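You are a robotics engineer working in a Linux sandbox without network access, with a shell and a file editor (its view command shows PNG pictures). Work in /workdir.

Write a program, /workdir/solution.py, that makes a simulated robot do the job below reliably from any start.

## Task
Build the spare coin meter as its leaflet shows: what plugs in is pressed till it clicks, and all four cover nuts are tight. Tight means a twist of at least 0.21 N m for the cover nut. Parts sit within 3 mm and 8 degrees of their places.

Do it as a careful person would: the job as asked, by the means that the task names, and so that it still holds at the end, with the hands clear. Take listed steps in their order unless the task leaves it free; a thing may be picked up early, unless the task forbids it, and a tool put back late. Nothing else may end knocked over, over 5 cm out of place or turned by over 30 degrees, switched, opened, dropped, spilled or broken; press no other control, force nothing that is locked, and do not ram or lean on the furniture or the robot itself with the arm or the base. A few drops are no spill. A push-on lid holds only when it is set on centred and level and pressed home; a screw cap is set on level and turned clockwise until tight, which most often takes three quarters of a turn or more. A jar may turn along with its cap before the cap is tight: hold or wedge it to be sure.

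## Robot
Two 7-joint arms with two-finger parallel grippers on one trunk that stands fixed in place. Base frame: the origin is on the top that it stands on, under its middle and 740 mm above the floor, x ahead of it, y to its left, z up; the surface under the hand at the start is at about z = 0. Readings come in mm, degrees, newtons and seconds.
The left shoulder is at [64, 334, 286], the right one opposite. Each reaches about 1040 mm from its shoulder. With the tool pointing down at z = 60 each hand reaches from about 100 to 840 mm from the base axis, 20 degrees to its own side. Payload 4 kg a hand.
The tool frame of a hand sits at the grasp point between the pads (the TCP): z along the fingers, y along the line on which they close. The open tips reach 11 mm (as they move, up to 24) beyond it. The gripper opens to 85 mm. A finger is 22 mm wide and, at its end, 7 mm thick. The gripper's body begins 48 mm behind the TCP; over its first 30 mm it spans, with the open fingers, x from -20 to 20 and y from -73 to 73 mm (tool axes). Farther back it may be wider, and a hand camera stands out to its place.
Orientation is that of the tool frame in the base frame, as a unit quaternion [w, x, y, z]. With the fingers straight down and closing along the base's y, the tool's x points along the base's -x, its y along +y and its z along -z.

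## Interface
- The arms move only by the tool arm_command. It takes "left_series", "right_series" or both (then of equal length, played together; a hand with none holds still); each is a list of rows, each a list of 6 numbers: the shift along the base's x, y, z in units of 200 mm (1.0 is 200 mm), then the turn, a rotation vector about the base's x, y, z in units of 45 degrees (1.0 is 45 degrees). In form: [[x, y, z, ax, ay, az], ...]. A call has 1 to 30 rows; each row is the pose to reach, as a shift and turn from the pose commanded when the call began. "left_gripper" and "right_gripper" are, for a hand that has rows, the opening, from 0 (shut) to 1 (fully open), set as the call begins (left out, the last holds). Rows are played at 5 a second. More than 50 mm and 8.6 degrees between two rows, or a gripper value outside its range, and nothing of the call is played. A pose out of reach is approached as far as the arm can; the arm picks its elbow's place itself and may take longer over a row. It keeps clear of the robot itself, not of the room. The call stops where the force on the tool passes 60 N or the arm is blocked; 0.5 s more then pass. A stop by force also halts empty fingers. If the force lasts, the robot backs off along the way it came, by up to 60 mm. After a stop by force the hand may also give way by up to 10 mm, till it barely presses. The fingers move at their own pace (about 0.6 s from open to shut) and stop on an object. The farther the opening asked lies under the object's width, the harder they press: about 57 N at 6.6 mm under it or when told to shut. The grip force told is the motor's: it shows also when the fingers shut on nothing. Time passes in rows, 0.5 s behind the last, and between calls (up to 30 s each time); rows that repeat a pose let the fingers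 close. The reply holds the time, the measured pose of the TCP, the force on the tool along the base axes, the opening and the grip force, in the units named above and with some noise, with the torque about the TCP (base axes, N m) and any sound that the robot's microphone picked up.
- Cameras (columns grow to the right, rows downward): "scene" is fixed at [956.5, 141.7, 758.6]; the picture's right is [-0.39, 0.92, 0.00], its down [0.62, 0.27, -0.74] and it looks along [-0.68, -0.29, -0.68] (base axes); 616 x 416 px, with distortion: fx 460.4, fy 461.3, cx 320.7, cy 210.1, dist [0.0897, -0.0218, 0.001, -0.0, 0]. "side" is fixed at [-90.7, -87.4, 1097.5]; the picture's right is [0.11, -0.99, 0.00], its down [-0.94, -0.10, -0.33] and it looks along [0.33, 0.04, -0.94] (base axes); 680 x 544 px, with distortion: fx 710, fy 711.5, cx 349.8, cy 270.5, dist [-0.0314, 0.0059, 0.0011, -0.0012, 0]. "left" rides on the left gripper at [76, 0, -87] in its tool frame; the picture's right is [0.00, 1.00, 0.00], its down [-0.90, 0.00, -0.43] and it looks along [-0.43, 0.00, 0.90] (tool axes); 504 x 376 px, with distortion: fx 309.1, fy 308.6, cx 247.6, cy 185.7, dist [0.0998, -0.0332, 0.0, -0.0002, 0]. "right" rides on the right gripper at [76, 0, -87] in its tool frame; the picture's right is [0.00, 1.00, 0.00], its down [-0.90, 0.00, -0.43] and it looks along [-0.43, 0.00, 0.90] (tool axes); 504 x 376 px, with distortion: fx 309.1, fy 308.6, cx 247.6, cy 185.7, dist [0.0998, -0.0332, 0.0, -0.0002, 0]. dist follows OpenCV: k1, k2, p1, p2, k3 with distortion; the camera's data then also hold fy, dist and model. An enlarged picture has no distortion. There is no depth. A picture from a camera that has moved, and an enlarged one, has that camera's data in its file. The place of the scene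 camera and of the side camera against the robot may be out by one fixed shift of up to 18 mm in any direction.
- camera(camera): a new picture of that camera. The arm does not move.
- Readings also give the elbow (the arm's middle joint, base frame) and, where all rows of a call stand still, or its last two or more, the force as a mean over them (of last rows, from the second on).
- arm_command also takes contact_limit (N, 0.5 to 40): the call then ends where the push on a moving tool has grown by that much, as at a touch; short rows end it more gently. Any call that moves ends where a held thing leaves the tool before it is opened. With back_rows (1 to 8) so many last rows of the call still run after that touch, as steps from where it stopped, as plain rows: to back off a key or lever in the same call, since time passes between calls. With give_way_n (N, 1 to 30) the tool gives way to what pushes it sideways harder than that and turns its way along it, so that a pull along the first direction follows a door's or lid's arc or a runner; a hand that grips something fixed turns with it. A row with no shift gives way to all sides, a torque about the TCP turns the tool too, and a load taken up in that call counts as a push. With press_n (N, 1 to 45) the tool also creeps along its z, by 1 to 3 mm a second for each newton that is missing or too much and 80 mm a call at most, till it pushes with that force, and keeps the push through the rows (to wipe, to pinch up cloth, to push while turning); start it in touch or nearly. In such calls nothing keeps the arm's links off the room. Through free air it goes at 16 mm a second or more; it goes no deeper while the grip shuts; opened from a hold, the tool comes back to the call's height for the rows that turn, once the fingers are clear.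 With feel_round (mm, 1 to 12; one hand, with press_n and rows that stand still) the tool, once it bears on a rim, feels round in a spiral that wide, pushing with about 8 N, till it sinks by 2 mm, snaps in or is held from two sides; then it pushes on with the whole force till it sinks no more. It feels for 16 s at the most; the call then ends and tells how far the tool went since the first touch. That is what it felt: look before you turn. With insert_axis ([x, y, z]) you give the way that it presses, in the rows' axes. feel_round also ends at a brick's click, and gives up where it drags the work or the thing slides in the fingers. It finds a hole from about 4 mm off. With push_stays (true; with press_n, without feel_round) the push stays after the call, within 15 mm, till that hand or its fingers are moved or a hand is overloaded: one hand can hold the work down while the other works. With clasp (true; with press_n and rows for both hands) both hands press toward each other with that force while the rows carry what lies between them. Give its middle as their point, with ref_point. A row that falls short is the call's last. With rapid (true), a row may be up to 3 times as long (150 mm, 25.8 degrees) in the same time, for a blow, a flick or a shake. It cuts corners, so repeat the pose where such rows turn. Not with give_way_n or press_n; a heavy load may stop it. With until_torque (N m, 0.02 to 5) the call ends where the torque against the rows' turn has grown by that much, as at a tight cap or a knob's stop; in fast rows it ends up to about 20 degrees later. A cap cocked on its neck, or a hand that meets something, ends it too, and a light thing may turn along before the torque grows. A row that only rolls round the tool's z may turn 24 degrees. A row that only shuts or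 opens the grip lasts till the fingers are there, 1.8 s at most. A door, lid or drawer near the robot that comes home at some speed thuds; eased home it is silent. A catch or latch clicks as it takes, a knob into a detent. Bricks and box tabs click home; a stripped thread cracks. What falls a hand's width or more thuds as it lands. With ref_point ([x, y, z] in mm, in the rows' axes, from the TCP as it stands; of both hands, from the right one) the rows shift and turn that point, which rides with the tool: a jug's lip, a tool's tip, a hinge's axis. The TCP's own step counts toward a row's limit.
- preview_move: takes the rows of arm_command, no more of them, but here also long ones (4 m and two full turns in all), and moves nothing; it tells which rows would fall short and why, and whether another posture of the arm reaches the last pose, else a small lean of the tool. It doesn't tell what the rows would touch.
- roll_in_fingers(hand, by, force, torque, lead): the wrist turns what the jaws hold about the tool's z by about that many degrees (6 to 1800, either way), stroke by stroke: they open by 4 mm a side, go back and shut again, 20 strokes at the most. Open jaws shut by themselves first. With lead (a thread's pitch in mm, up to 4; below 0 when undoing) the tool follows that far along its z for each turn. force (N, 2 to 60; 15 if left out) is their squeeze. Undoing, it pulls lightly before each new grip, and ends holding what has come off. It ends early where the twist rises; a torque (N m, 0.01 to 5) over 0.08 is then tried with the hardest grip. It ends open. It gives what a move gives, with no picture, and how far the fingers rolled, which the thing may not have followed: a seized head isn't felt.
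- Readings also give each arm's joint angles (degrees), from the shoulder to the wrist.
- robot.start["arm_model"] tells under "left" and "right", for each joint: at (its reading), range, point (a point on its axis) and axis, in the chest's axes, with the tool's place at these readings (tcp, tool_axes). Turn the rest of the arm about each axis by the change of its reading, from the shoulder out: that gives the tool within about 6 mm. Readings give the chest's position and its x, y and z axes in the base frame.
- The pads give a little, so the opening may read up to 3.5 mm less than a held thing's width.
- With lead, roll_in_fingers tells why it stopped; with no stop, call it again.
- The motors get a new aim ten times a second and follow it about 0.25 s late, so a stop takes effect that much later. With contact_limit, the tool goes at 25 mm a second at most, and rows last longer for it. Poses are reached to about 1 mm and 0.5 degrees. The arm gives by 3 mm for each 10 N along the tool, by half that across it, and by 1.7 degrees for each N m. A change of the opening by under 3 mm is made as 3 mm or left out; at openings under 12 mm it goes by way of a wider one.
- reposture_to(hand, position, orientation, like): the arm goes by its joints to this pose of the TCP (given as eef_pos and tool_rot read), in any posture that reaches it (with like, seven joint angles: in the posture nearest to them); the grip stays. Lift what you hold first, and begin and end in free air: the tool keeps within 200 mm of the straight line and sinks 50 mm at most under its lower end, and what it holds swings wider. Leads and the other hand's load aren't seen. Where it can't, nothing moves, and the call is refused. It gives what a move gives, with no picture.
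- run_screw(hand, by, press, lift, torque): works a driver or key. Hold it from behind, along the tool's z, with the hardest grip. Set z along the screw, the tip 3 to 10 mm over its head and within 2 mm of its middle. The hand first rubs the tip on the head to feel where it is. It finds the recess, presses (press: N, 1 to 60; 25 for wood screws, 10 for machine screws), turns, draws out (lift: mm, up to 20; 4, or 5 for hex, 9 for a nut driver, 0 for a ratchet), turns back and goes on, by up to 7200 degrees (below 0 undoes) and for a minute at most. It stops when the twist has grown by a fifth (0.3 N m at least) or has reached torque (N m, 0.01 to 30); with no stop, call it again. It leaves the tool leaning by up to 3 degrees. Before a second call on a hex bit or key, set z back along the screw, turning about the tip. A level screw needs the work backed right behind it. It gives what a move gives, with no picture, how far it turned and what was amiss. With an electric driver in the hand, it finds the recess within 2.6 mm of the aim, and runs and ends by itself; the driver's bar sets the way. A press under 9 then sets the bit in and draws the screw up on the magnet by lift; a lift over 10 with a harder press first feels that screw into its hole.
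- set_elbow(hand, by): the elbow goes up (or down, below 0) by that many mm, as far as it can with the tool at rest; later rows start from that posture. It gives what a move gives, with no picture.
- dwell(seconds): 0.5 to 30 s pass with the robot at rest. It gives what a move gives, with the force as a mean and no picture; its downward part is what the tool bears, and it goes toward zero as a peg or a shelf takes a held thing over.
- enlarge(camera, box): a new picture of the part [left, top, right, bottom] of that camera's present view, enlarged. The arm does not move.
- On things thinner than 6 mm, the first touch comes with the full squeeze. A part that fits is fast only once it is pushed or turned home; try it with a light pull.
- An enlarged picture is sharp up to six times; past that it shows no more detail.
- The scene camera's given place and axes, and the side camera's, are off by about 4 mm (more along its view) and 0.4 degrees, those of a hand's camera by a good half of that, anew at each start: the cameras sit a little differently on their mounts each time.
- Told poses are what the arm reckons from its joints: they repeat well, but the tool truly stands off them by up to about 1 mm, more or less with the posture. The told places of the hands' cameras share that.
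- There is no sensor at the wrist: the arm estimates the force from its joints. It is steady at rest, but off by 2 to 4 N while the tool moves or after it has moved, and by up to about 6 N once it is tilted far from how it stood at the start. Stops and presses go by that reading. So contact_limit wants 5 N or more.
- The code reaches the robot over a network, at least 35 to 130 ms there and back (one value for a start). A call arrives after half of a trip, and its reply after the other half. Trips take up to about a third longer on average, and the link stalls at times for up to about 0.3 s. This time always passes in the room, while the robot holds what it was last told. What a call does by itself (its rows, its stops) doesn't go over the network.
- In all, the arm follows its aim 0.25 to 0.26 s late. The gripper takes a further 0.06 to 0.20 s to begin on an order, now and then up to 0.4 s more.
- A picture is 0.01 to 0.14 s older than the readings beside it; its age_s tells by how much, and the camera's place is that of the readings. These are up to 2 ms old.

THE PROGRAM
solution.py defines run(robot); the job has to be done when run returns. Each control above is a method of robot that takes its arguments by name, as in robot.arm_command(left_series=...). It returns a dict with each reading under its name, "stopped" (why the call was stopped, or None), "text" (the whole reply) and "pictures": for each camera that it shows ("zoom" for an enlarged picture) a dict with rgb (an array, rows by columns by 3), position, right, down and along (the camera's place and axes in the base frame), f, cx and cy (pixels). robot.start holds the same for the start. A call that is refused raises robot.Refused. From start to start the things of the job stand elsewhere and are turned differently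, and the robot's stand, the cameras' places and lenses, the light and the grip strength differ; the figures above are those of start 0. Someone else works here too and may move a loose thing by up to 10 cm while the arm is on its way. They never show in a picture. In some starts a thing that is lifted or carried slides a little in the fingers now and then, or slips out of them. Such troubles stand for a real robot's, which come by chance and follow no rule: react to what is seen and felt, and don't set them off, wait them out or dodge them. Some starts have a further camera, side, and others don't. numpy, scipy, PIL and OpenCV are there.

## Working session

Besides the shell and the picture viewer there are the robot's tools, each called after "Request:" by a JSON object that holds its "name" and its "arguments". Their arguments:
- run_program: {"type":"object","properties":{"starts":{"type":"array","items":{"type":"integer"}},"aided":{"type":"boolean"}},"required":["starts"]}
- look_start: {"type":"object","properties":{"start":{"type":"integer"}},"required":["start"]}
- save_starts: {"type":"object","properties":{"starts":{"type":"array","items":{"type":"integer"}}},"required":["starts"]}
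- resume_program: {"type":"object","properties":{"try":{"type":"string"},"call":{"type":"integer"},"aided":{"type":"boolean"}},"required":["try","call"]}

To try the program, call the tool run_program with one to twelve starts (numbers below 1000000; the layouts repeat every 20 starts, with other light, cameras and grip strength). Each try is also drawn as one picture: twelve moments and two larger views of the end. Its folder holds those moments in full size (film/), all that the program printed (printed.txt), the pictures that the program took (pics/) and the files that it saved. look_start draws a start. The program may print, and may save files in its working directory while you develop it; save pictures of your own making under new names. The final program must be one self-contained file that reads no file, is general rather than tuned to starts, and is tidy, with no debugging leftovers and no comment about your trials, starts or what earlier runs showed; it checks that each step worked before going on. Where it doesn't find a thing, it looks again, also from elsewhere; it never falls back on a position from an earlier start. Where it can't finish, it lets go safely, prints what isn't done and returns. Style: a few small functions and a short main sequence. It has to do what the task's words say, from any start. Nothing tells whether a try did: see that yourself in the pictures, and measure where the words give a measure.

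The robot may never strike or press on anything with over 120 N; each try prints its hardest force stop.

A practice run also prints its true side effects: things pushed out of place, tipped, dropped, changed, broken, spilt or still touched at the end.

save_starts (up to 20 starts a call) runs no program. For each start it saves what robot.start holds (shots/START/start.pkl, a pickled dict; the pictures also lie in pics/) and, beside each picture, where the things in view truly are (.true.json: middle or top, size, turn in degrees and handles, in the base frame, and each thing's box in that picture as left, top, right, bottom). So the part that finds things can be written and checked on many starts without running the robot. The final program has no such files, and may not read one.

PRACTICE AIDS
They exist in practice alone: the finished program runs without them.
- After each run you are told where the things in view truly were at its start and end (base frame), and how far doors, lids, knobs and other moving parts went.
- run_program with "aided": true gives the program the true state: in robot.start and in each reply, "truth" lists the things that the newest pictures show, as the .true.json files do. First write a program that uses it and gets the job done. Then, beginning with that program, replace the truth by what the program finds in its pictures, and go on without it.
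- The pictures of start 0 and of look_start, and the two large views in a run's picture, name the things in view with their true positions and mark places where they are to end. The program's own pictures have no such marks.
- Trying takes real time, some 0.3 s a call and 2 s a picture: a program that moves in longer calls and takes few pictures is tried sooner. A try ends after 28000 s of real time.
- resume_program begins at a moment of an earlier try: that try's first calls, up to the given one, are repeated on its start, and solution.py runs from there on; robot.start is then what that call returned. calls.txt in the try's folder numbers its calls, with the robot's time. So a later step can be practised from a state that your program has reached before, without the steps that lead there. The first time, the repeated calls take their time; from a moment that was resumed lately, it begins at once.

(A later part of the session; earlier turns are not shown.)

```bash
cd /workdir && cat src/10_geometry.py src/20_shapes.py src/30_parts.py
```

```text
import collections
import contextlib
import copy
import functools
import itertools

import cv2
import numpy as np
from scipy.ndimage import maximum_filter1d
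from scipy.spatial.transform import Rotation

X, Y, Z = np.eye(3)


class Trouble(Exception):
    """A step did not work out."""


class OutOfReach(Trouble):
    """An arm cannot take a pose."""


# ---------------------------------------------------------------- geometry (mm, degrees, 4 x 4 poses)

def unit(v):
    return v / (np.linalg.norm(v, axis=-1, keepdims=True) + 1e-12)


def shift(x=0.0, y=0.0, z=0.0):
    T = np.eye(4)
    T[:3, 3] = x, y, z
    return T


def turn(axis, degrees=1.0):
    T = np.eye(4)
    T[:3, :3] = Rotation.from_rotvec(np.multiply(axis, degrees), degrees=True).as_matrix()
    return T


def rotation_vector(T):
    return Rotation.from_matrix(T[:3, :3]).as_rotvec(degrees=True)


def dot(a, b):
    return np.sum(a * b, -1)


def length(v):
    return np.linalg.norm(v, axis=-1)


def angle(a, b):
    return np.degrees(np.arccos(np.clip(dot(unit(a), unit(b)), -1, 1)))


def angle_about(axis, a, b):
    return np.degrees(np.arctan2(dot(np.cross(a, b), axis), dot(a, b)))


def swing(a, b):
    """The least turn that takes direction a to direction b."""
    return turn(unit(np.cross(a, b)), angle(a, b))


def heading(v):
    return np.degrees(np.arctan2(v[..., 1], v[..., 0]))


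def wrap(degrees):
    return (degrees + 180) % 360 - 180


def inverse(T):
    return np.linalg.inv(T)


def carry(T, points):
    return points @ T[:3, :3].T + T[:3, 3]


def at(T, point):
    """The orientation of T at another place."""
    return shift(*(point - T[:3, 3])) @ T


def mismatch(A, B):
    """Distance and angle between two poses."""
    return np.linalg.norm(A[:3, 3] - B[:3, 3]), np.linalg.norm(rotation_vector(inverse(A) @ B))


# ---------------------------------------------------------------- shapes

class Shape:
    """A rigid thing: solids (boxes, cylinders, tubes) that hide and block, and points along its edges."""

    def __init__(self, frames=(), sizes=(), edges=(), kinds=()):
        self.frames = np.reshape(frames, (-1, 4, 4))   # pose of each solid
        self.sizes = np.reshape(sizes, (-1, 6))        # half sizes, half sizes of the bore, is it round
        self.edges = np.reshape(edges, (-1, 4, 3))     # point, tangent, normals of the two faces
        self.kinds = np.reshape(kinds, (-1, 2))        # fillet radius, does it show only as an outline

    def __add__(self, other):
        return Shape(*(np.concatenate([getattr(self, key), getattr(other, key)]) for key in ("frames", "sizes", "edges", "kinds")))

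    def middle(self):
        return (self.edges[:, 0].min(0) + self.edges[:, 0].max(0)) / 2

    def span(self):
        return length(np.ptp(self.edges[:, 0], axis=0))

    def standing(self, R, foot):
        """Its pose with that orientation, its middle over the foot and its lowest edge level with it."""
        x, y, _ = foot - R[:3, :3] @ self.middle
        return shift(x, y, foot[2] - (self.edges[:, 0] @ R[2, :3]).min()) @ R

    def moved(self, T):
        edges = self.edges @ T[:3, :3].T
        edges[:, 0] += T[:3, 3]
        return Shape(T @ self.frames, self.sizes, edges, self.kinds)

    def detail(self, point, radius):
        """The shape with only its edges within the radius of a vertical through this point."""
        keep = length((self.edges[:, 0] - point)[:, :2]) < radius
        return Shape(self.frames, self.sizes, self.edges[keep], self.kinds[keep])

    def near(self, points, margin):
        """Only the solids within the margin of the box round these points."""
        reach = np.einsum("mij,mj->mi", np.abs(self.frames[:, :3, :3]), self.sizes[:, :3]) + margin
        middle = self.frames[:, :3, 3]
        keep = ((middle + reach > points.min(0)) & (middle - reach < points.max(0))).all(1)
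        return Shape(self.frames[keep], self.sizes[keep])

    def local(self, points):
        return (points - self.frames[:, None, :3, 3]) @ self.frames[:, :3, :3]

    def corners(self, bore=False):
        """For each solid, the corners of it or of its bore."""
        ring = np.array([turn(Z, a)[:2, 0] for a in range(5, 360, 20)])
        p = np.where(self.sizes[:, None, 5:] > 0, ring, np.sign(ring)) * self.sizes[:, None, 3 * bore:3 * bore + 2]
        p = np.hstack([np.dstack([p, 0 * p[..., 0] + end * self.sizes[:, 2:3]]) for end in (-1, 1)])
        return p @ self.frames[:, :3, :3].transpose(0, 2, 1) + self.frames[:, None, :3, 3]

    def skin(self, step, faces=1):
        """Points all over the solids, or only where so many of their faces meet."""
        found = []
        for frame, size in zip(self.frames, self.sizes):
            axes = [np.linspace(-1, 1, int(2 * half / step) + 2) for half in size[:3]]
            p = np.stack(np.meshgrid(*axes), -1).reshape(-1, 3)
            p = p[(np.abs(p) == 1).sum(1) >= faces]
            if size[5]:
                p[:, :2] = unit(p[:, :2]) * np.abs(p[:, :2]).max(1, keepdims=True)
            found.append(carry(frame, p * size[:3]))
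        return np.concatenate(found)

    def distance(self, points):
        """How far each point is from the nearest solid, up to 30 mm; below 0 inside one."""
        solids = self.near(points, 30)
        p, size = np.abs(solids.local(points)), solids.sizes[:, None]
        across = np.where(size[..., 5:] > 0, np.hypot(p[..., :1], p[..., 1:2]), p[..., :2])
        bore = np.where(size[..., 3] > 0, (size[..., 3:5] - across).min(-1), -np.inf)
        gap = np.maximum(np.maximum((across - size[..., :2]).max(-1), p[..., 2] - size[..., 2]), bore)
        return gap.min(0, initial=30)

    def hides(self, points, eye):
        """Which points a solid hides from the eye."""
        solids = self.near(np.vstack([points, eye]), 0)
        p, size = solids.local(points), solids.sizes[:, None]
        ray = unit(solids.local(eye[None]) - p) + 1e-9

        def span(half):
            ends = np.stack([(-half - p) / ray, (half - p) / ray])
            low, high = ends.min(0), ends.max(0)
            a, b = (ray[..., :2] ** 2).sum(-1), (p * ray)[..., :2].sum(-1)
            root = np.sqrt(np.maximum(b * b - a * ((p[..., :2] ** 2).sum(-1) - half[..., 0] ** 2), 0))
            is_round = size[..., 5] > 0
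            return (np.maximum(low[..., 2], np.where(is_round, (-b - root) / a, low[..., :2].max(-1))),
                    np.minimum(high[..., 2], np.where(is_round, (root - b) / a, high[..., :2].min(-1))))

        enter, leave = span(size[..., :3] - 0.25)
        bore_in, bore_out = span(np.concatenate([size[..., 3:5] + 0.25, size[..., 2:3]], -1))
        enter = np.maximum(enter, 0)
        through_bore = (size[..., 3] > 0) & (bore_in <= enter) & (bore_out >= leave)
        return ((leave > enter) & ~through_bore).any(0)

    def outline(self, eye):
        """Points and tangents of the edges that face the eye, and which edges these are."""
        point, tangent, n1, n2 = self.edges.transpose(1, 0, 2)
        fillet, smooth = self.kinds.T
        sight = unit(eye - point)
        front1, front2 = (n1 * sight).sum(1) > 0, (n2 * sight).sum(1) > 0
        side = unit(np.cross(tangent, sight))
        side *= np.sign((side * (n1 + n2)).sum(1, keepdims=True))
        bulge = np.where((front1 != front2)[:, None], side, unit(n1 + n2)) - (n1 + n2)
        keep = (front1 != front2) | (front1 & (smooth == 0))
        return (point + fillet[:, None] * bulge)[keep], tangent[keep], keep


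def loft(*levels, x=0.0, y=0.0, fillet=0.0, step=2.0):
    """A shape from its cross sections, (x size, y size, z) or (diameter, z): up the outside, then down a bore."""
    is_round, fillets = len(levels[0]) == 2, np.broadcast_to(fillet, len(levels))
    rings = np.array([(level[0] / 2, level[-2] / 2, level[-1]) for level in levels])
    profile = np.vstack([rings[0] * Z, rings, rings[-1] * Z])
    count = 4 * int(np.clip(rings[:, 0].max() * 1.6 / step, 4, 12)) if is_round else 4
    outs = [turn(Z, 360 * k / count)[:3, 0] for k in range(count)]
    edges, kinds, frames, sizes = [], [], [], []

    def normal(i, k):
        rise, out = profile[i + 1] - profile[i], outs[k % count]
        return unit(out * rise[2] - Z * (rise[:2] @ out[:2] ** 2))

    def corner(i, k):
        out = outs[k % count] + outs[(k + 1) % count]
        return ((unit(out) if is_round else out) + Z) * profile[i]

    def add(a, b, n1, n2, fillet, smooth=False):
        n = max(1, round((np.linalg.norm(b - a) - 2 * fillet) / step))
        if smooth or abs(n1 @ n2) < 0.99 or len(levels) == 1:
            a, b = a + unit(b - a) * fillet, b - unit(b - a) * fillet
            edges.extend((a + (b - a) * (j + 0.5) / n, unit(b - a), n1, n2) for j in range(n))
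            kinds.extend([(0, 1) if smooth else (fillet, 0)] * n)

    for k, i in itertools.product(range(count), range(1, len(profile) - 1)):
        add(corner(i, k - 1), corner(i, k), normal(i - 1, k), normal(i, k), fillets[i - 1])
        if profile[i + 1, 2] > profile[i, 2]:
            add(corner(i, k), corner(i + 1, k), normal(i, k), normal(i, k + 1), fillets[i - 1], is_round)
    bore = rings[-1, :2] * (rings[-1, 2] < rings[:, 2].max())
    for low, high in zip(rings, rings[1:]):
        if high[2] > low[2]:
            frames.append(shift(z=(low[2] + high[2]) / 2))
            sizes.append([*(np.minimum(low, high)[:2] - 0.2 * fillets.max()), (high[2] - low[2]) / 2, *bore, is_round])
    return Shape(frames, sizes, edges, kinds).moved(shift(x, y))


def block(x_size, y_size, bottom, top, **more):
    return loft((x_size, y_size, bottom), (x_size, y_size, top), **more)


def rod(diameter, bottom, top, **more):
    return loft((diameter, bottom), (diameter, top), **more)


def wire(*corners, step=2.0):
    """Sharp edges from corner to corner, and their mirror images in x and y."""
    edges = []
    for signs in itertools.product((1, -1), (1, -1), (1,)):
        for a, b in zip(np.multiply(corners, signs), np.multiply(corners[1:], signs)):
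            n = max(1, round(np.linalg.norm(b - a) / step))
            edges.extend((a + (b - a) * (j + 0.5) / n, unit(b - a), Z, -Z) for j in range(n))
    return Shape(edges=edges, kinds=np.zeros((len(edges), 2)))


def union(shapes):
    return sum(shapes, Shape())


def solid(shapes):
    """These shapes without their edges."""
    return union(Shape(shape.frames, shape.sizes) for shape in shapes)


class Relief:
    """How high things stand at each millimetre of the table, with a margin round them."""
    CORNER = np.array([-400, -900])

    def __init__(self, shape, margin, at_least=0):
        heights = np.zeros((1800, 1500), np.float32)
        for frame, outer, bore in sorted(zip(shape.frames, shape.corners(), shape.corners(True)), key=lambda solid: solid[1][:, 2].max()):
            rings = (outer, bore) if frame[2, 2] > 0.99 and np.ptp(bore[:, 0]) > 10 else (outer,)
            cv2.fillPoly(heights, [cv2.convexHull(self.cells(ring)) for ring in rings], outer[:, 2].max())
        self.heights = np.maximum(cv2.dilate(heights, disc(margin) if margin < 8 else np.ones((2 * margin + 1,) * 2)), at_least)

    def cells(self, points):
        return np.clip(np.rint(points[..., :2] - self.CORNER), 0, (1499, 1799)).astype(np.int32)

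    def under(self, points):
        cells = self.cells(points)
        return self.heights[cells[..., 1], cells[..., 0]]

    def gaps(self, points):
        return points[..., 2] - self.under(points)

    def gap(self, points):
        """How far these points could sink before one of them touches."""
        return self.gaps(points).min(-1)


def disc(radius):
    return cv2.getStructuringElement(cv2.MORPH_ELLIPSE, (2 * round(radius) + 1,) * 2)


# ---------------------------------------------------------------- the meter, as its leaflet shows it

def collar(x_size, y_size, wall, bottom, top, chamfer=0, **more):
    a, b = x_size - 2 * wall, y_size - 2 * wall
    mouth = [(a + 2 * chamfer, b + 2 * chamfer, top)] * (chamfer > 0) + [(a, b, top - chamfer)]
    return loft((x_size, y_size, bottom), (x_size, y_size, top), *mouth, (a, b, bottom), **more)


def module(body, plug, top):
    """A plug-in module: a body on a chamfered plug."""
    (a, b, height), (pa, pb, neck) = body, plug
    return block(a, b, neck, height, fillet=1.4) + loft((pa - 3, pb - 3, 0), (pa, pb, 1.5), (pa, pb, neck)) + top


STUDS = [(x, y) for x in (-87, 87) for y in (-97, 97)]
PINS = [(-68, -43), (68, -43), (-68, 43)]

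ROBOT = union([*(rod(96, 0, 300, x=60, y=y) + block(30, 60, 0, 80, x=15, y=y) for y in (-330, 330)), rod(100, 0, 400), block(100, 60, 0, 110, x=50)])

SHAPES = {
    "left mat": block(309, 240, 0, 9, step=5) + solid(block(150, 10, 9, 21, x=36, y=y) for y in (-55, 55)),
    "right mat": (block(309, 258, 0, 9, step=5) + collar(23, 33, 5, 9, 17, x=-3.5, y=-43.5) + collar(25, 25, 5, 9, 17, x=-1, y=-100)
                  + solid(block(80, 8, 9, 17, x=95, y=y) for y in (-4, 86))),
    "leaflet": (loft((300, 420, 0), x=150, step=5) + solid(block(10, 420, -3, 0, x=x, step=100) for x in range(5, 300, 10))
                ).moved(shift(z=3.5) @ turn(Y, -60)),
    "case": union([
        loft((200, 220, 0), (200, 220, 49), (191.8, 211.8, 49), (191.8, 211.8, 5), step=5), solid([block(196, 216, 0, 5)]),
        *(rod(18, 5, 48.7, x=x, y=y, step=3) + rod(5.5, 48.7, 66.7, x=x, y=y, step=3) for x, y in STUDS),
        *(rod(9.2, 5, 13, x=x, y=y + 52) for x, y in PINS + [(68, 43)]), *(rod(4, 13, 22, x=x, y=y + 52) for x, y in PINS),
        collar(48, 32, 3, 5, 16.8, x=-50, y=-28, step=3), collar(29.3, 19.3, 4.5, 5, 14.7, x=22, y=-28, step=3),
        collar(118.3, 48, 3.1, 5, 14.7, y=-77.9, step=3)]),
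    "board": union([
        block(150, 100, 0, 1.6, step=3), *(loft((6.2, 1.6), x=x, y=y) for x, y in PINS),
        collar(26, 32, 3.75, 1.6, 9.7, 1.2, x=-48, y=-16), collar(34, 24, 3.75, 1.6, 9.7, 1.2, x=48, y=-16),
        collar(50, 22, 3.75, 1.6, 9.7, 1.2, y=32), loft((20, 1.6), (20, 9.7), (14.7, 9.7), (12.4, 8.5), (12.4, 1.6), x=-48, y=28),
        block(30, 26, 1.6, 25.4, y=-14, fillet=0.6), block(15, 29, 1.6, 26.2, y=-14, fillet=1.5),
        rod(10.5, 1.6, 40, x=50, y=30), rod(5.5, 40, 51, x=50, y=30)]),
    "cover": union([
        block(200, 220, 0, 3, step=5), *(loft((7, 3), x=x, y=y) for x, y in STUDS), loft((47.2, 17.2, 3), y=84),
        loft((14.3, 3), x=50, y=82), loft((38, 14.2, 3), x=-50, y=-28), block(59, 13, 3, 21.7, y=4, fillet=1.5)]),
    "timer": module((32, 22, 30), (26, 16, 7), loft((26, 16, 30))),
    "relay": module((24, 30, 30), (18, 24, 7), loft((18, 24, 30))),
    "fuse": rod(18, 7, 25.6) + solid([rod(12, 25.6, 27)]) + loft((9.3, 0), (11.9, 1.3), (11.9, 7)),
    "display": module((52, 22, 30), (42, 14, 7), loft((46, 16, 30))),
    "sensor": module((28, 16, 27), (20, 10, 9), block(24, 3.5, 27, 28.4)),
    "chute": loft((37, 21, 0), (40, 24, 1.5), (40, 24, 35.5)) + loft((40, 16, 35.5), (40, 16, 38), (36, 12, 38), (32, 8, 35.8)),
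    "token box": collar(110, 40, 3, 4.3, 40) + block(6, 34, 4.3, 40) + block(110, 40, 0, 4.3),
    "nut": (loft((15.7, -4.3), (15.7, 0), (8.2, 0), (6.4, -1)).moved(turn(X, 180))
            + loft((27.7, 4.3), (27.7, 13.2), (27, 14), (8.2, 14), (6.6, 13))),
    "mouthpiece": (block(37, 11, 0, 4.8) + loft((48, 22, 4.8), (48, 22, 17), (36, 10, 17), (30, 3.7, 13.8))
                   + wire((18, 5, 17), (18, 11, 17), (15, 11, 13.8), (15, 11, 17), (15, 5, 17))),
    "cap": (loft((23.8, -15.4), (23.8, 0), (8.6, 0), (6.5, -1.2), fillet=(1.8, 0.6, 0, 0)).moved(turn(X, 180))
            + solid([rod(20, 10, 15.4)])),
}

CEILING = 75                                    # nothing of the meter stands higher
ROUND = ("fuse", "nut", "cap")
ONE_WAY = ("case", "board", "cover")

# Where a part is held: the middle and the size of a block in it, and the axes along which the fingers may close.
HOLDS = {
    "board": ((0, -14, 14), (30, 26, 24), "x"),
    "cover": ((0, 4, 12.5), (59, 13, 18), "y"),
    "token box": ((0, 0, 28), (6, 34, 24), "x"),
    "timer": ((0, 0, 18.5), (32, 22, 23), "xyz"),
    "relay": ((0, 0, 18.5), (24, 30, 23), "xyz"),
    "display": ((0, 0, 18.5), (52, 22, 23), "xyz"),
    "fuse": ((0, 0, 17), (18, 1, 20), "xz"),
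    "sensor": ((0, 0, 18), (28, 16, 18), "xyz"),
    "chute": ((0, 0, 19), (40, 24, 36), "xyz"),
    "nut": ((0, 0, 9), (27.7, 1, 10), "x"),
    "mouthpiece": ((0, 0, 11), (48, 22, 12), "xy"),
    "cap": ((0, 0, 8.5), (23.8, 1, 14), "x"),
}

# In the leaflet's order: the part, its seat in the case, how high over that it first touches and within what height
# it has caught, the push that it takes (N), and whether it clicks.
Step = collections.namedtuple("Step", "kind seat entry caught push clicks")
STEPS = [
    Step("board", (0, 52, 14.5), 8, 2.5, 20, False),
    Step("timer", (48, 36, 18), 7, 4.5, 45, True),
    Step("relay", (-48, 36, 18), 7, 4.5, 45, True),
    Step("display", (0, 84, 18), 7, 4.5, 45, True),
    Step("fuse", (-48, 80, 18.5), 7, 4.5, 45, True),
    Step("sensor", (22, -28, 6.8), 9, 5.5, 45, True),
    Step("chute", (-50, -28, 6), 11, 3, 20, False),
    Step("token box", (0, -78, 6), 9, 3, 20, False),
    Step("cover", (0, 0, 50), 17, 3, 15, False),
    *(Step("nut", (x, y, 54), 13, 10, 8, False) for x, y in STUDS),
    Step("mouthpiece", (-50, -28, 49.5), 5, 3, 45, True),
    Step("cap", (50, 82, 55), 11, 8, 45, True),
]
NUT_TORQUE, NUT_PITCH = 0.35, 1.0
```

```bash
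cd /workdir && cat src/50_arm.py src/60_world.py
```

```text
# ---------------------------------------------------------------- the arms

DOWN = turn(X, 180)                                              # tool pointing down, its camera on the +x side
CAMERA = shift(76, 0, -86) @ turn(Y, -25.52) @ turn(Z, 90)       # a hand camera in its tool's frame
UPPER_ARM, FOREARM, WRIST = 421, 314, 310                        # link lengths, the last from the wrist's centre to the TCP
OPEN = 85
FINGER_STRIPS = wire((0, 44.35, -24.9), (0, 44.35, 9.2), (0, 49.5, 9.2), (0, 49.5, -24.9), (0, 44.35, -24.9), step=1).moved(shift(11))


def tip_depth(width):
    """How far the finger tips reach beyond the TCP."""
    return np.sqrt(57.15 ** 2 - (width / 2 - 4.9) ** 2) - 32.3


@functools.cache
def fingers(width):
    tip = tip_depth(width)
    return union(block(22, 7, tip - 37.5, tip, y=side * (width / 2 + 3.5), step=50)
                 + block(15, 7, tip - 45, tip - 6.5, y=side * (width / 2 + 10.5), step=50) for side in (-1, 1))


@functools.cache
def palm(width):
    tip = tip_depth(width)
    knuckles = [block(32, 35, tip - 56, tip - 42, y=side * (width / 2 + 17.5)) + block(39, 50, tip - 72, tip - 56, y=side * (0.3 * width + 27))
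                for side in (-1, 1)]
    return solid([*knuckles, block(26, 40, -123, -83, x=-42), block(40, 0.3 * width + 128, -100, tip - 72), rod(80, -160, -98), rod(94, -WRIST, -160)])


@functools.cache
def finger_skin(width):
    return fingers(width).skin(5, faces=2)


@functools.cache
def palm_skin(width):
    points = (palm(width) + block(38, 26, -26, 1).moved(CAMERA) + block(36, 16, -128, -105, x=55)).skin(15)
    return points[(points[:, 2] > -130) | (np.arange(len(points)) % 5 == 0)]


def rows_to(start, poses):
    """The rows of arm_command that lead through these poses."""
    rows, last = [], np.zeros(3)
    for T in poses:
        v = rotation_vector(T @ inverse(start))
        last = min((v + k * 360 * unit(v) for k in (-1, 0, 1)), key=lambda w: length(w - last))
        rows.append([*((T[:3, 3] - start[:3, 3]) / 200).tolist(), *(last / 45).tolist()])
    return rows


def straight(A, B, step=45.0):
    """Poses along the straight way from A to B."""
    distance, degrees = mismatch(A, B)
    count = int(max(distance / step, degrees / 8)) + 1
    v = rotation_vector(B @ inverse(A))
    return [at(turn(v, k / count) @ A, A[:3, 3] + (B[:3, 3] - A[:3, 3]) * k / count) for k in range(1, count + 1)]


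class Arm:
    def __init__(self, robot, name, room):
        self.robot, self.name, self.room, self.reply = robot, name, room, robot.start
        self.side = 1 if name == "left" else -1
        self.shoulder = np.array([60.0, 330 * self.side, 286])
        self.lens = robot.start["pictures"][name]
        self.mount, self.offsets = np.eye(4), []        # how the camera truly sits, and how its told places differ from the tool's
        self.held = self.grip = None                    # the thing in the fingers, and the tool's pose in its frame
        self.out_of_reach, self.heard = [], ""

    def read(self, key):
        return self.reply[f"{self.name}_{key}"]

    @property
    def tool(self):
        T = shift(*self.read("eef_pos"))
        T[:3, :3] = Rotation.from_quat(np.roll(self.read("tool_rot"), -1)).as_matrix()
        return T

    def wrist(self, T):
        return T[..., :3, 3] - WRIST * T[..., :3, 2] - self.shoulder

    def bends(self, T):
        """For tool poses, with the elbow straight up: the forearm's direction, and the wrist's bend and two rolls."""
        wrist, ahead = self.wrist(T), T[..., :3, 2]
        across, stretch = unit(np.cross(Z, wrist)), length(wrist)[..., None]
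        cosine = np.clip((stretch ** 2 + FOREARM ** 2 - UPPER_ARM ** 2) / (2 * FOREARM * stretch), -1, 1)
        forearm = unit(wrist) * cosine + np.cross(across, unit(wrist)) * np.sqrt(1 - cosine ** 2)
        hinge = unit(np.cross(forearm, ahead))
        return forearm, angle(forearm, ahead), angle_about(forearm, across, hinge), angle_about(ahead, -hinge, T[..., :3, 1])

    def strain(self, T):
        """How hard it is for the arm to take these tool poses: about 0 to 5, infinite where it cannot."""
        wrist = self.wrist(T)
        forearm, bend, first_roll, last_roll = self.bends(T)
        stretch, radius, bearing, twist = length(wrist), length(wrist[..., :2]), heading(wrist) * self.side, wrap(first_roll + last_roll)
        outward = unit(wrist[..., :2])
        nearest = np.clip(outward @ -self.shoulder[:2], 0, np.maximum(radius, length((wrist - FOREARM * forearm)[..., :2])))
        to_trunk = length(self.shoulder[:2] + nearest[..., None] * outward)
        spare = np.array([(stretch - 255) / 40, (722 - stretch) / 40, (radius - 150) / 60, (168 - np.abs(bearing)) / 60, (110 - bend) / 15,
                          (165 - np.abs(twist)) / 50, (to_trunk - 100) / 60])
        strain = (np.clip(1 - spare, 0, 1) ** 2).sum(0) * 2 + (twist / 150) ** 2 + (bearing < -100) + (stretch / 700) ** 2
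        strain += np.abs(twist - wrap(2 * first_roll) / 2) > 150
        for failed in self.out_of_reach:
            strain += 10 * (length(wrist - self.wrist(failed)) < 70) * (angle(T[..., :3, 0], failed[:3, 0]) < 40)
        return np.where(spare.min(0) > 0, strain, np.inf)

    def posture(self, T, wound):
        """A tool pose as the wrist's bearing and radius, the TCP's height, two leans, and the twist that is nearest to wound."""
        wrist = self.wrist(T)
        local = turn(Z, -heading(wrist)) @ T
        lean = swing(-Z, local[:3, 2])
        twist = heading((inverse(lean @ DOWN) @ local)[:3, 0])
        return np.array([heading(wrist), length(wrist[:2]), T[2, 3], *rotation_vector(lean)[:2], wound + wrap(twist - wound)])

    def pose(self, bearing, radius, height, lean_x=0, lean_y=0, twist=0):
        T = turn(Z, bearing) @ turn([lean_x, lean_y, 0]) @ DOWN @ turn(Z, twist)
        x, y, _ = self.shoulder + radius * turn(Z, bearing)[:3, 0] + WRIST * T[:3, 2]
        return shift(x, y, height) @ T

    def swing_to(self, T):
        """Poses that swing the arm round its shoulder to T: tucked in past the trunk, and never through the wrist's end stop."""
        joints = self.read("joint angles")
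        stops = [self.posture(self.tool, (joints[4] + joints[6]) * self.side), self.posture(T, wrap(sum(self.bends(T)[2:])))]
        if (stops[0][0] * self.side < -100) != (stops[1][0] * self.side < -100):
            stops[1:1] = [np.array([stop[0], 200, 330, 0, 0, stop[5]]) for stop in stops]
        poses = [self.tool]
        for a, b in zip(stops, stops[1:]):
            rough = [self.pose(*posture) for posture in np.linspace(a, b, 9)]
            steps = np.max(list(map(mismatch, rough, rough[1:])), 0) / (43, 7.6)
            poses += [self.pose(*posture) for posture in np.linspace(a, b, int(8 * steps.max()) + 2)[1:]]
        return poses

    def way_to(self, T):
        """Poses that lead up and well over everything, to T or to a place right above it."""
        load = [carry(inverse(self.grip), self.held.shape.skin(12))] if self.held else []
        body = np.vstack([finger_skin(40), palm_skin(OPEN), *load])
        way = self.swing_to(T)
        lifts = maximum_filter1d([max(0, 15 - self.room.gap(carry(P, body))) for P in way], 3)
        way = [self.tool, *(shift(z=lift) @ P for lift, P in zip(lifts, way))]
        return [P for A, B in zip(way, way[1:]) if max(mismatch(A, B)) > 0.1 for P in straight(A, B)] + way[-1:]

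    def can_follow(self, poses):
        rows = rows_to(self.tool, poses[::-1 - len(poses) // 30][::-1])
        return "fall short" not in self.robot.preview_move(**{f"{self.name}_series": rows})["text"]

    def take(self, reply):
        """Notes the readings and the sounds of a reply, and where the held part is by now."""
        self.reply = reply
        self.heard += "".join(line for line in reply["text"].splitlines() if line.startswith("heard"))
        if self.held:
            part = self.held
            part.pose = self.tool @ inverse(self.grip)
            if "left the tool" in str(reply["stopped"]) or self.read("width") < 2:
                part.found, self.held = False, None
                raise Trouble(f"the {part.kind} slipped out of the fingers")

    def play(self, poses, width=None, **options):
        """Moves through the poses. Gives the reason if the move was stopped."""
        if width is not None:
            options[f"{self.name}_gripper"] = float(min(width, OPEN)) / OPEN
        for first in range(0, len(poses), 30):
            self.take(self.robot.arm_command(**{f"{self.name}_series": rows_to(self.tool, poses[first:first + 30])}, **options))
            if self.reply["stopped"]:
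                return self.reply["stopped"]

    def move(self, poses, width=None, **options):
        """A move that has to run to its end."""
        stopped = self.play(poses, width, **options)
        if stopped:
            raise Trouble(stopped)

    def glide(self, *poses):
        """A slow move from pose to pose. At a touch it goes back to where it began."""
        start = self.tool
        if self.play([P for A, B in zip((start, *poses), poses) for P in straight(A, B, 5)], contact_limit=15):
            self.play(straight(self.tool, start, 10))
            raise Trouble(f"the {self.name} hand met something")

    def settle(self, T, tries=4):
        for _ in range(tries):
            self.move(straight(self.tool, T))
            distance, degrees = mismatch(self.tool, T)
            if distance < 0.4 and degrees < 0.2:
                break

    def rise(self, height):
        self.move(straight(self.tool, shift(z=height) @ self.tool, 18))

    def press(self, force, rows=12, feel=0):
        """Pushes straight down with that force, and gives way to the sides or feels round for a hole."""
        self.play([self.tool] * rows, press_n=force, insert_axis=[0, 0, -1], **(dict(feel_round=feel) if feel else dict(give_way_n=3)))

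    def ease(self):
        """Takes most of the push off."""
        if self.read("contact_force")[2] > 11:
            self.press(5, 5)

    def let_go(self, opening):
        """Opens the fingers and draws them back."""
        self.held = None
        self.play([self.tool] * 3, opening)
        self.play(straight(self.tool, self.tool @ shift(z=-40), 8))

    def unwind(self):
        """Rises and brings the arm back into its plain posture, at once or else in stages."""
        self.play(straight(self.tool, shift(z=max(0, 380 - self.tool[2, 3])) @ self.tool))
        bearing = np.clip(heading(self.wrist(self.tool)), -60, 60)
        T, plain = self.pose(bearing, 330, 380), np.array([-self.side * bearing, 5, 0, 90, 0, 85, 0])
        goal = dict(hand=self.name, position=T[:3, 3].tolist(), orientation=np.roll(Rotation.from_matrix(T[:3, :3]).as_quat(), 1).tolist())
        for most in (360, 0, 25, 25, 12, 25, 25, 360, 25, 12, 25, 360):
            joints = self.read("joint angles")
            if np.abs(plain - joints).max() > 20:
                with contextlib.suppress(self.robot.Refused):
                    self.take(self.robot.reposture_to(like=(joints + np.clip(plain - joints, -most, most)).tolist(), **goal))

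    def travel(self, T, width=None, onward=()):
        """Goes to T over everything else, and slowly down to it, if the poses onward from there are in reach too."""
        way = self.way_to(T)
        if not self.can_follow([*way, T, *onward]):
            self.unwind()
            way = self.way_to(T)
            if not self.can_follow([*way, T, *onward]):
                self.out_of_reach += [T, *onward]
                raise OutOfReach(f"the {self.name} arm cannot get there")
        self.move(way, width)
        if way[-1][2, 3] > T[2, 3] + 1:
            self.glide(T)
        self.settle(T, 1)

    def park(self):
        T = self.pose(65 * self.side, 300, 340)
        if mismatch(self.tool, T)[0] > 20:
            self.travel(T)

    def viewpoint(self, target, bearing, slant, distance, twist, leeway):
        """The most upright tool pose that has the camera there, seen from the target, and the target in its picture."""
        sight = -(turn(Z, bearing) @ turn(Y, slant))[:3, 2]
        camera = turn(Z, heading(target - self.shoulder) + twist) @ DOWN @ CAMERA
        seen = sight @ camera[:3, :3]
        seen = np.append(np.clip(seen[:2] / seen[2], (-leeway, -0.7 * leeway), (leeway, -0.05)), 1)
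        return at(swing(camera[:3, :3] @ seen, sight) @ camera, target - distance * sight) @ inverse(CAMERA)

    def viewpoints(self, target, size, others, start):
        """Up to three easy tool poses that show so many mm round the target from well apart."""
        distance = 190 + 0.45 * size
        choices = np.array(list(itertools.product(range(start, start + 360, 30), (18, 30, 42), (0, 50), (-80, 0, 80))))
        poses = np.array([self.viewpoint(target, bearing, slant, distance + farther, twist, 0.6 - size / 2 / distance)
                          for bearing, slant, farther, twist in choices])
        eyes = (poses @ CAMERA)[:, :3, 3]
        patch = target + lattice((10, 10, 0), 10) + 5 * Z
        cost = self.strain(poses) + angle(poses[:, :3, 2], -Z) / 30 + np.abs(choices[:, 1] - 30) / 20 + choices[:, 2] / 50
        for k in np.flatnonzero(cost < np.inf):
            free = self.room.gap(carry(poses[k], np.vstack([finger_skin(OPEN), palm_skin(OPEN)]))) > 10
            cost[k] += 5 * others.hides(patch, eyes[k]).mean() if free else np.inf
        last = self.tool
        for _ in range(3):
            k = np.argmin(cost + angle(poses[:, :3, 0], last[:3, 0]) / 150)
            if cost[k] < np.inf:
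                last = poses[k]
                apart = angle(eyes - target, eyes[k] - target)
                cost += np.where(apart < 12, np.inf, np.maximum(45 - apart, 0) / 6)
                yield last

    def picture(self, target=None, size=None):
        """A view from where the hand is: all of it, or enlarged to show so many mm round the target."""
        full = np.array(self.lens["rgb"].shape[1::-1])
        low, high = full * 0, full
        if target is not None:
            p = carry(inverse(self.tool @ CAMERA @ self.mount), target)
            bend = 1 + self.lens["dist"][0] * (p[:2] @ p[:2]) / p[2] ** 2
            half = np.clip(size / 2 * self.lens["f"] / p[2] / full[1], 1 / 12, 1 / 2) * full
            middle = np.clip(p[:2] / p[2] * self.lens["f"] * bend + (self.lens["cx"], self.lens["cy"]), half, full - half)
            low, high = middle - half, middle + half
        picture = self.robot.enlarge(camera=self.name, box=[round(v) for v in (*low, *high)])["pictures"]["zoom"]
        told = np.vstack([np.transpose([picture[key] for key in ("right", "down", "along", "position")]), (0, 0, 0, 1)]) @ inverse(CAMERA)
        self.offsets.append((self.tool - told)[:3, 3])
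        tool, width = shift(*np.median(self.offsets, 0)) @ told, round(self.read("width"))
        return View(picture, tool @ CAMERA @ self.mount, (fingers(width) + palm(width)).moved(tool), tool)

    def calibrate(self):
        """Finds how the camera sits on its mount, from where it sees the open fingers."""
        views = []
        for bearing in (5, 25, 45, 65):
            self.travel(self.pose(bearing * self.side, 300, 340), OPEN)
            views += [self.picture(carry(self.tool, np.array([0, y, -5])), 55).from_tool() for y in (-46, 46)]
            for view in views:
                view.blind = Shape()
            T = capture(FINGER_STRIPS, np.eye(4), views, Shape(), (9, 7, 11), 0.6)
            found = fit(FINGER_STRIPS, T, views, Shape(), (0.8, 0.5, 0.3), (1e6, 1e6, 1e6, 0, 0, 0))
            if found.share > 0.7:
                break
        self.mount = inverse(found.pose @ CAMERA) @ CAMERA


# ---------------------------------------------------------------- what is where

LEVEL = (1e5, 1e5, 0, 0, 0, 300)                # the stiffness of a fit for what stands flat on the table
BENCH = {"left mat": (0, 260), "right mat": (0, -270), "leaflet": (168, 0)}                  # roughly, against each other
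LARGE = {"case": (0, 49), "cover": (21, 3), "board": (17, 5), "token box": (9, 40)}          # usual height of the foot, and of the face over it
SWEEP = ((65, 250, -3), (25, 280, 3), (5, 420, 22), (-25, 430, 22), (-50, 400, 15), (-35, 250, -3), (-85, 250, -3))


class Thing:
    """A thing on the table. While it is not found, its pose is the last one known, if any."""

    def __init__(self, kind, pose=None):
        self.kind, self.shape, self.pose = kind, SHAPES[kind], pose
        self.found, self.seen_by = pose is not None, None

    def note(self, pose, arm=None):
        self.pose, self.found, self.seen_by = pose, True, arm

    @property
    def body(self):
        return self.shape.moved(self.pose)

    @property
    def middle(self):
        return carry(self.pose, self.shape.middle)


def footprints(things, margin):
    """Where these things are, seen from above."""
    return Relief(solid(thing.body for thing in things), margin).under(PLAN) > 0


class World:
    def __init__(self, robot):
        self.arms = [Arm(robot, name, Relief(Shape(), 0, 265)) for name in ("right", "left")]
        self.meter, self.bench, self.parts = Thing("case"), [], [Thing(step.kind) for step in STEPS]
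        self.hopes = collections.defaultdict(lambda: np.ones(PLAN.shape[:2]))       # lower where a look was in vain
        self.random = np.random.default_rng(0)

    @property
    def things(self):
        return [self.meter, *self.parts]

    def others(self, *but):
        return ROBOT + solid(thing.body for thing in (*self.bench, *self.things) if thing.found and thing not in but)

    def within(self, points, ahead, aside):
        """Which points are at most so far behind the leaflet's foot and beside its middle."""
        x, y, _ = np.moveaxis(carry(inverse(self.bench[-1].pose), points), -1, 0)
        return (x < ahead) & (np.abs(y) < aside)

    def arm_near(self, point):
        return self.arms[int(point[1] > self.meter.pose[1, 3])]

    def make_way(self, arm):
        for other in self.arms:
            if other is not arm:
                other.park()

    def sweep(self, arm):
        """Views of all the table round this arm."""
        self.make_way(arm)
        if not arm.offsets:
            arm.calibrate()
        for bearing, radius, lean in SWEEP:
            camera = shift(*arm.shoulder[:2]) @ turn(Z, bearing * arm.side) @ shift(radius, 0, 430) @ turn(Y, -lean)
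            arm.travel(camera @ DOWN @ shift(-76, 0, 86), OPEN)
            yield arm.picture()

    def close_up(self, arm, target, size, others):
        self.make_way(arm)
        views = []
        for T in arm.viewpoints(target, size, others, self.random.integers(30)):
            with contextlib.suppress(OutOfReach):
                arm.travel(T, OPEN)
                views.append(arm.picture(target, size))
        return views

    def find_large(self, thing, views):
        """Looks for a large thing as it usually lies, and for one that got lost also at a slant round its last place."""
        foot, face = LARGE[thing.kind]
        shape, others, found = thing.shape, self.others(), []
        turns = [turn(Z, yaw) for yaw in range(0, 360 if thing.kind in ONE_WAY else 180, 3)]
        starts = search(shape, turns, np.array([330, 40, foot]), (240, 500, 0), [from_above(views, foot + face)[0]], 3, 3)
        if thing.pose is not None and foot > 0:
            for place in np.append(thing.middle[:2], 30) + lattice((70, 70, 0), 70):
                starts += search(shape, tumbles(thing.kind), place, (36, 36, 32), best_views(views, shape, at(thing.pose, place), 3), 4, 1)
        for T in starts:
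            best = best_views(views, shape, T, 4)
            T = capture(shape, T, best, others, (7, 7, 7 * (foot > 0)), 1.7)
            found.append(fit(shape, T, best, others, (4, 3, 2, 1.2), np.multiply(LEVEL, foot == 0)))
        thing.note(max(found, key=lambda f: f.share * f.count / (f.count + 100)).pose)

    def find_bench(self, views):
        mats = union(SHAPES[kind].moved(shift(*place)) for kind, place in BENCH.items() if "mat" in kind)
        bench, = search(mats, [turn(Z, yaw) for yaw in range(-10, 11)], np.array([330, 40, 0]), (150, 250, 0), [from_above(views, 9)[0]], 4, 1)
        others = self.others()
        for kind, place in BENCH.items():
            shape, T = SHAPES[kind], bench @ shift(*place)
            best = best_views(views, shape, T, 5)
            self.bench.append(Thing(kind, fit(shape, capture(shape, T, best, others, (20, 20, 0), 2), best, others, (4, 3, 2), LEVEL).pose))
        for arm in self.arms:
            arm.room = Relief(ROBOT + self.bench[-1].body, 15, CEILING)

    def identify(self, parts, place, least_share):
        """Looks closely at a place. Tells whether one of these parts lies there."""
        arm, others = self.arm_near(place), self.others()
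        views = self.close_up(arm, place, 100, others)
        if len(views) > 1:
            fits = {kind: locate(kind, place, views, others) for kind in {part.kind for part in parts}}
            part = max(parts, key=lambda part: fits[part.kind].share)
            if fits[part.kind].share > least_share:
                part.note(fits[part.kind].pose, arm)
        return any(part.found for part in parts)

    def find_small(self, views):
        """Looks closely at the places whose colour is most like that of the small parts that are missing."""
        relief = Relief(self.others(), 0)
        plan, shown = from_above(views, 10, ROBOT + self.bench[-1].body, relief)
        ground, table = relief.under(PLAN), shown & self.within(PLAN, 140, 560) & (PLAN[..., 0] > -50)
        usual = 1 - 0.65 * footprints((thing for thing in self.things if thing.kind in LARGE), 3)
        for kinds, size, looks in clues(plan.rgb, shown, ground):
            hope, misses = self.hopes[kinds], 0
            while misses < 5 and (wanted := [part for part in self.parts if part.kind in kinds and not part.found]):
                spots = looks * table * ~footprints((part for part in self.parts if part.found and part.kind not in LARGE), 6)
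                likely = np.max([usual if part.pose is None else 0.2 + np.exp(-(length((PLAN - part.middle)[..., :2]) / 140) ** 2)
                                 for part in wanted], 0)
                peak = np.unravel_index(np.argmax((blur(spots, size) - blur(spots, 3 * size)) * likely * hope), hope.shape)
                if not self.identify(wanted, PLAN[peak] + Z * max(16, ground[peak] + 4), 0.37 + 0.05 * hope[peak]):
                    hope[length(PLAN - PLAN[peak]) < 18] *= 0.3
                    misses += 1

    def survey(self):
        """Looks over the whole table for all that is not found."""
        views = [view for arm in self.arms for view in self.sweep(arm)]
        self.bench = []
        for thing in self.things:
            if thing.kind in LARGE and not thing.found:
                self.find_large(thing, views)
        self.find_bench(views)
        self.find_small(views)

    def examine(self, thing, arm):
        """Measures from close by, with this arm's camera, how a thing lies."""
        others = self.others(thing)
        views = self.close_up(arm, thing.middle, max(100, thing.shape.span + 10), others)
        if len(views) < 2:
            raise OutOfReach(f"the {arm.name} arm cannot look at the {thing.kind}")
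        if thing.kind in LARGE:
            found = relocate(thing.shape, thing.pose, views, others, np.multiply(LEVEL, 0.1 * (thing is self.meter)))
        else:
            found = locate(thing.kind, thing.middle, views, others, [thing.pose])
        if found.share < 0.34:
            thing.found = False
            raise Trouble(f"the {thing.kind} is not where it was")
        thing.note(found.pose, arm)
```

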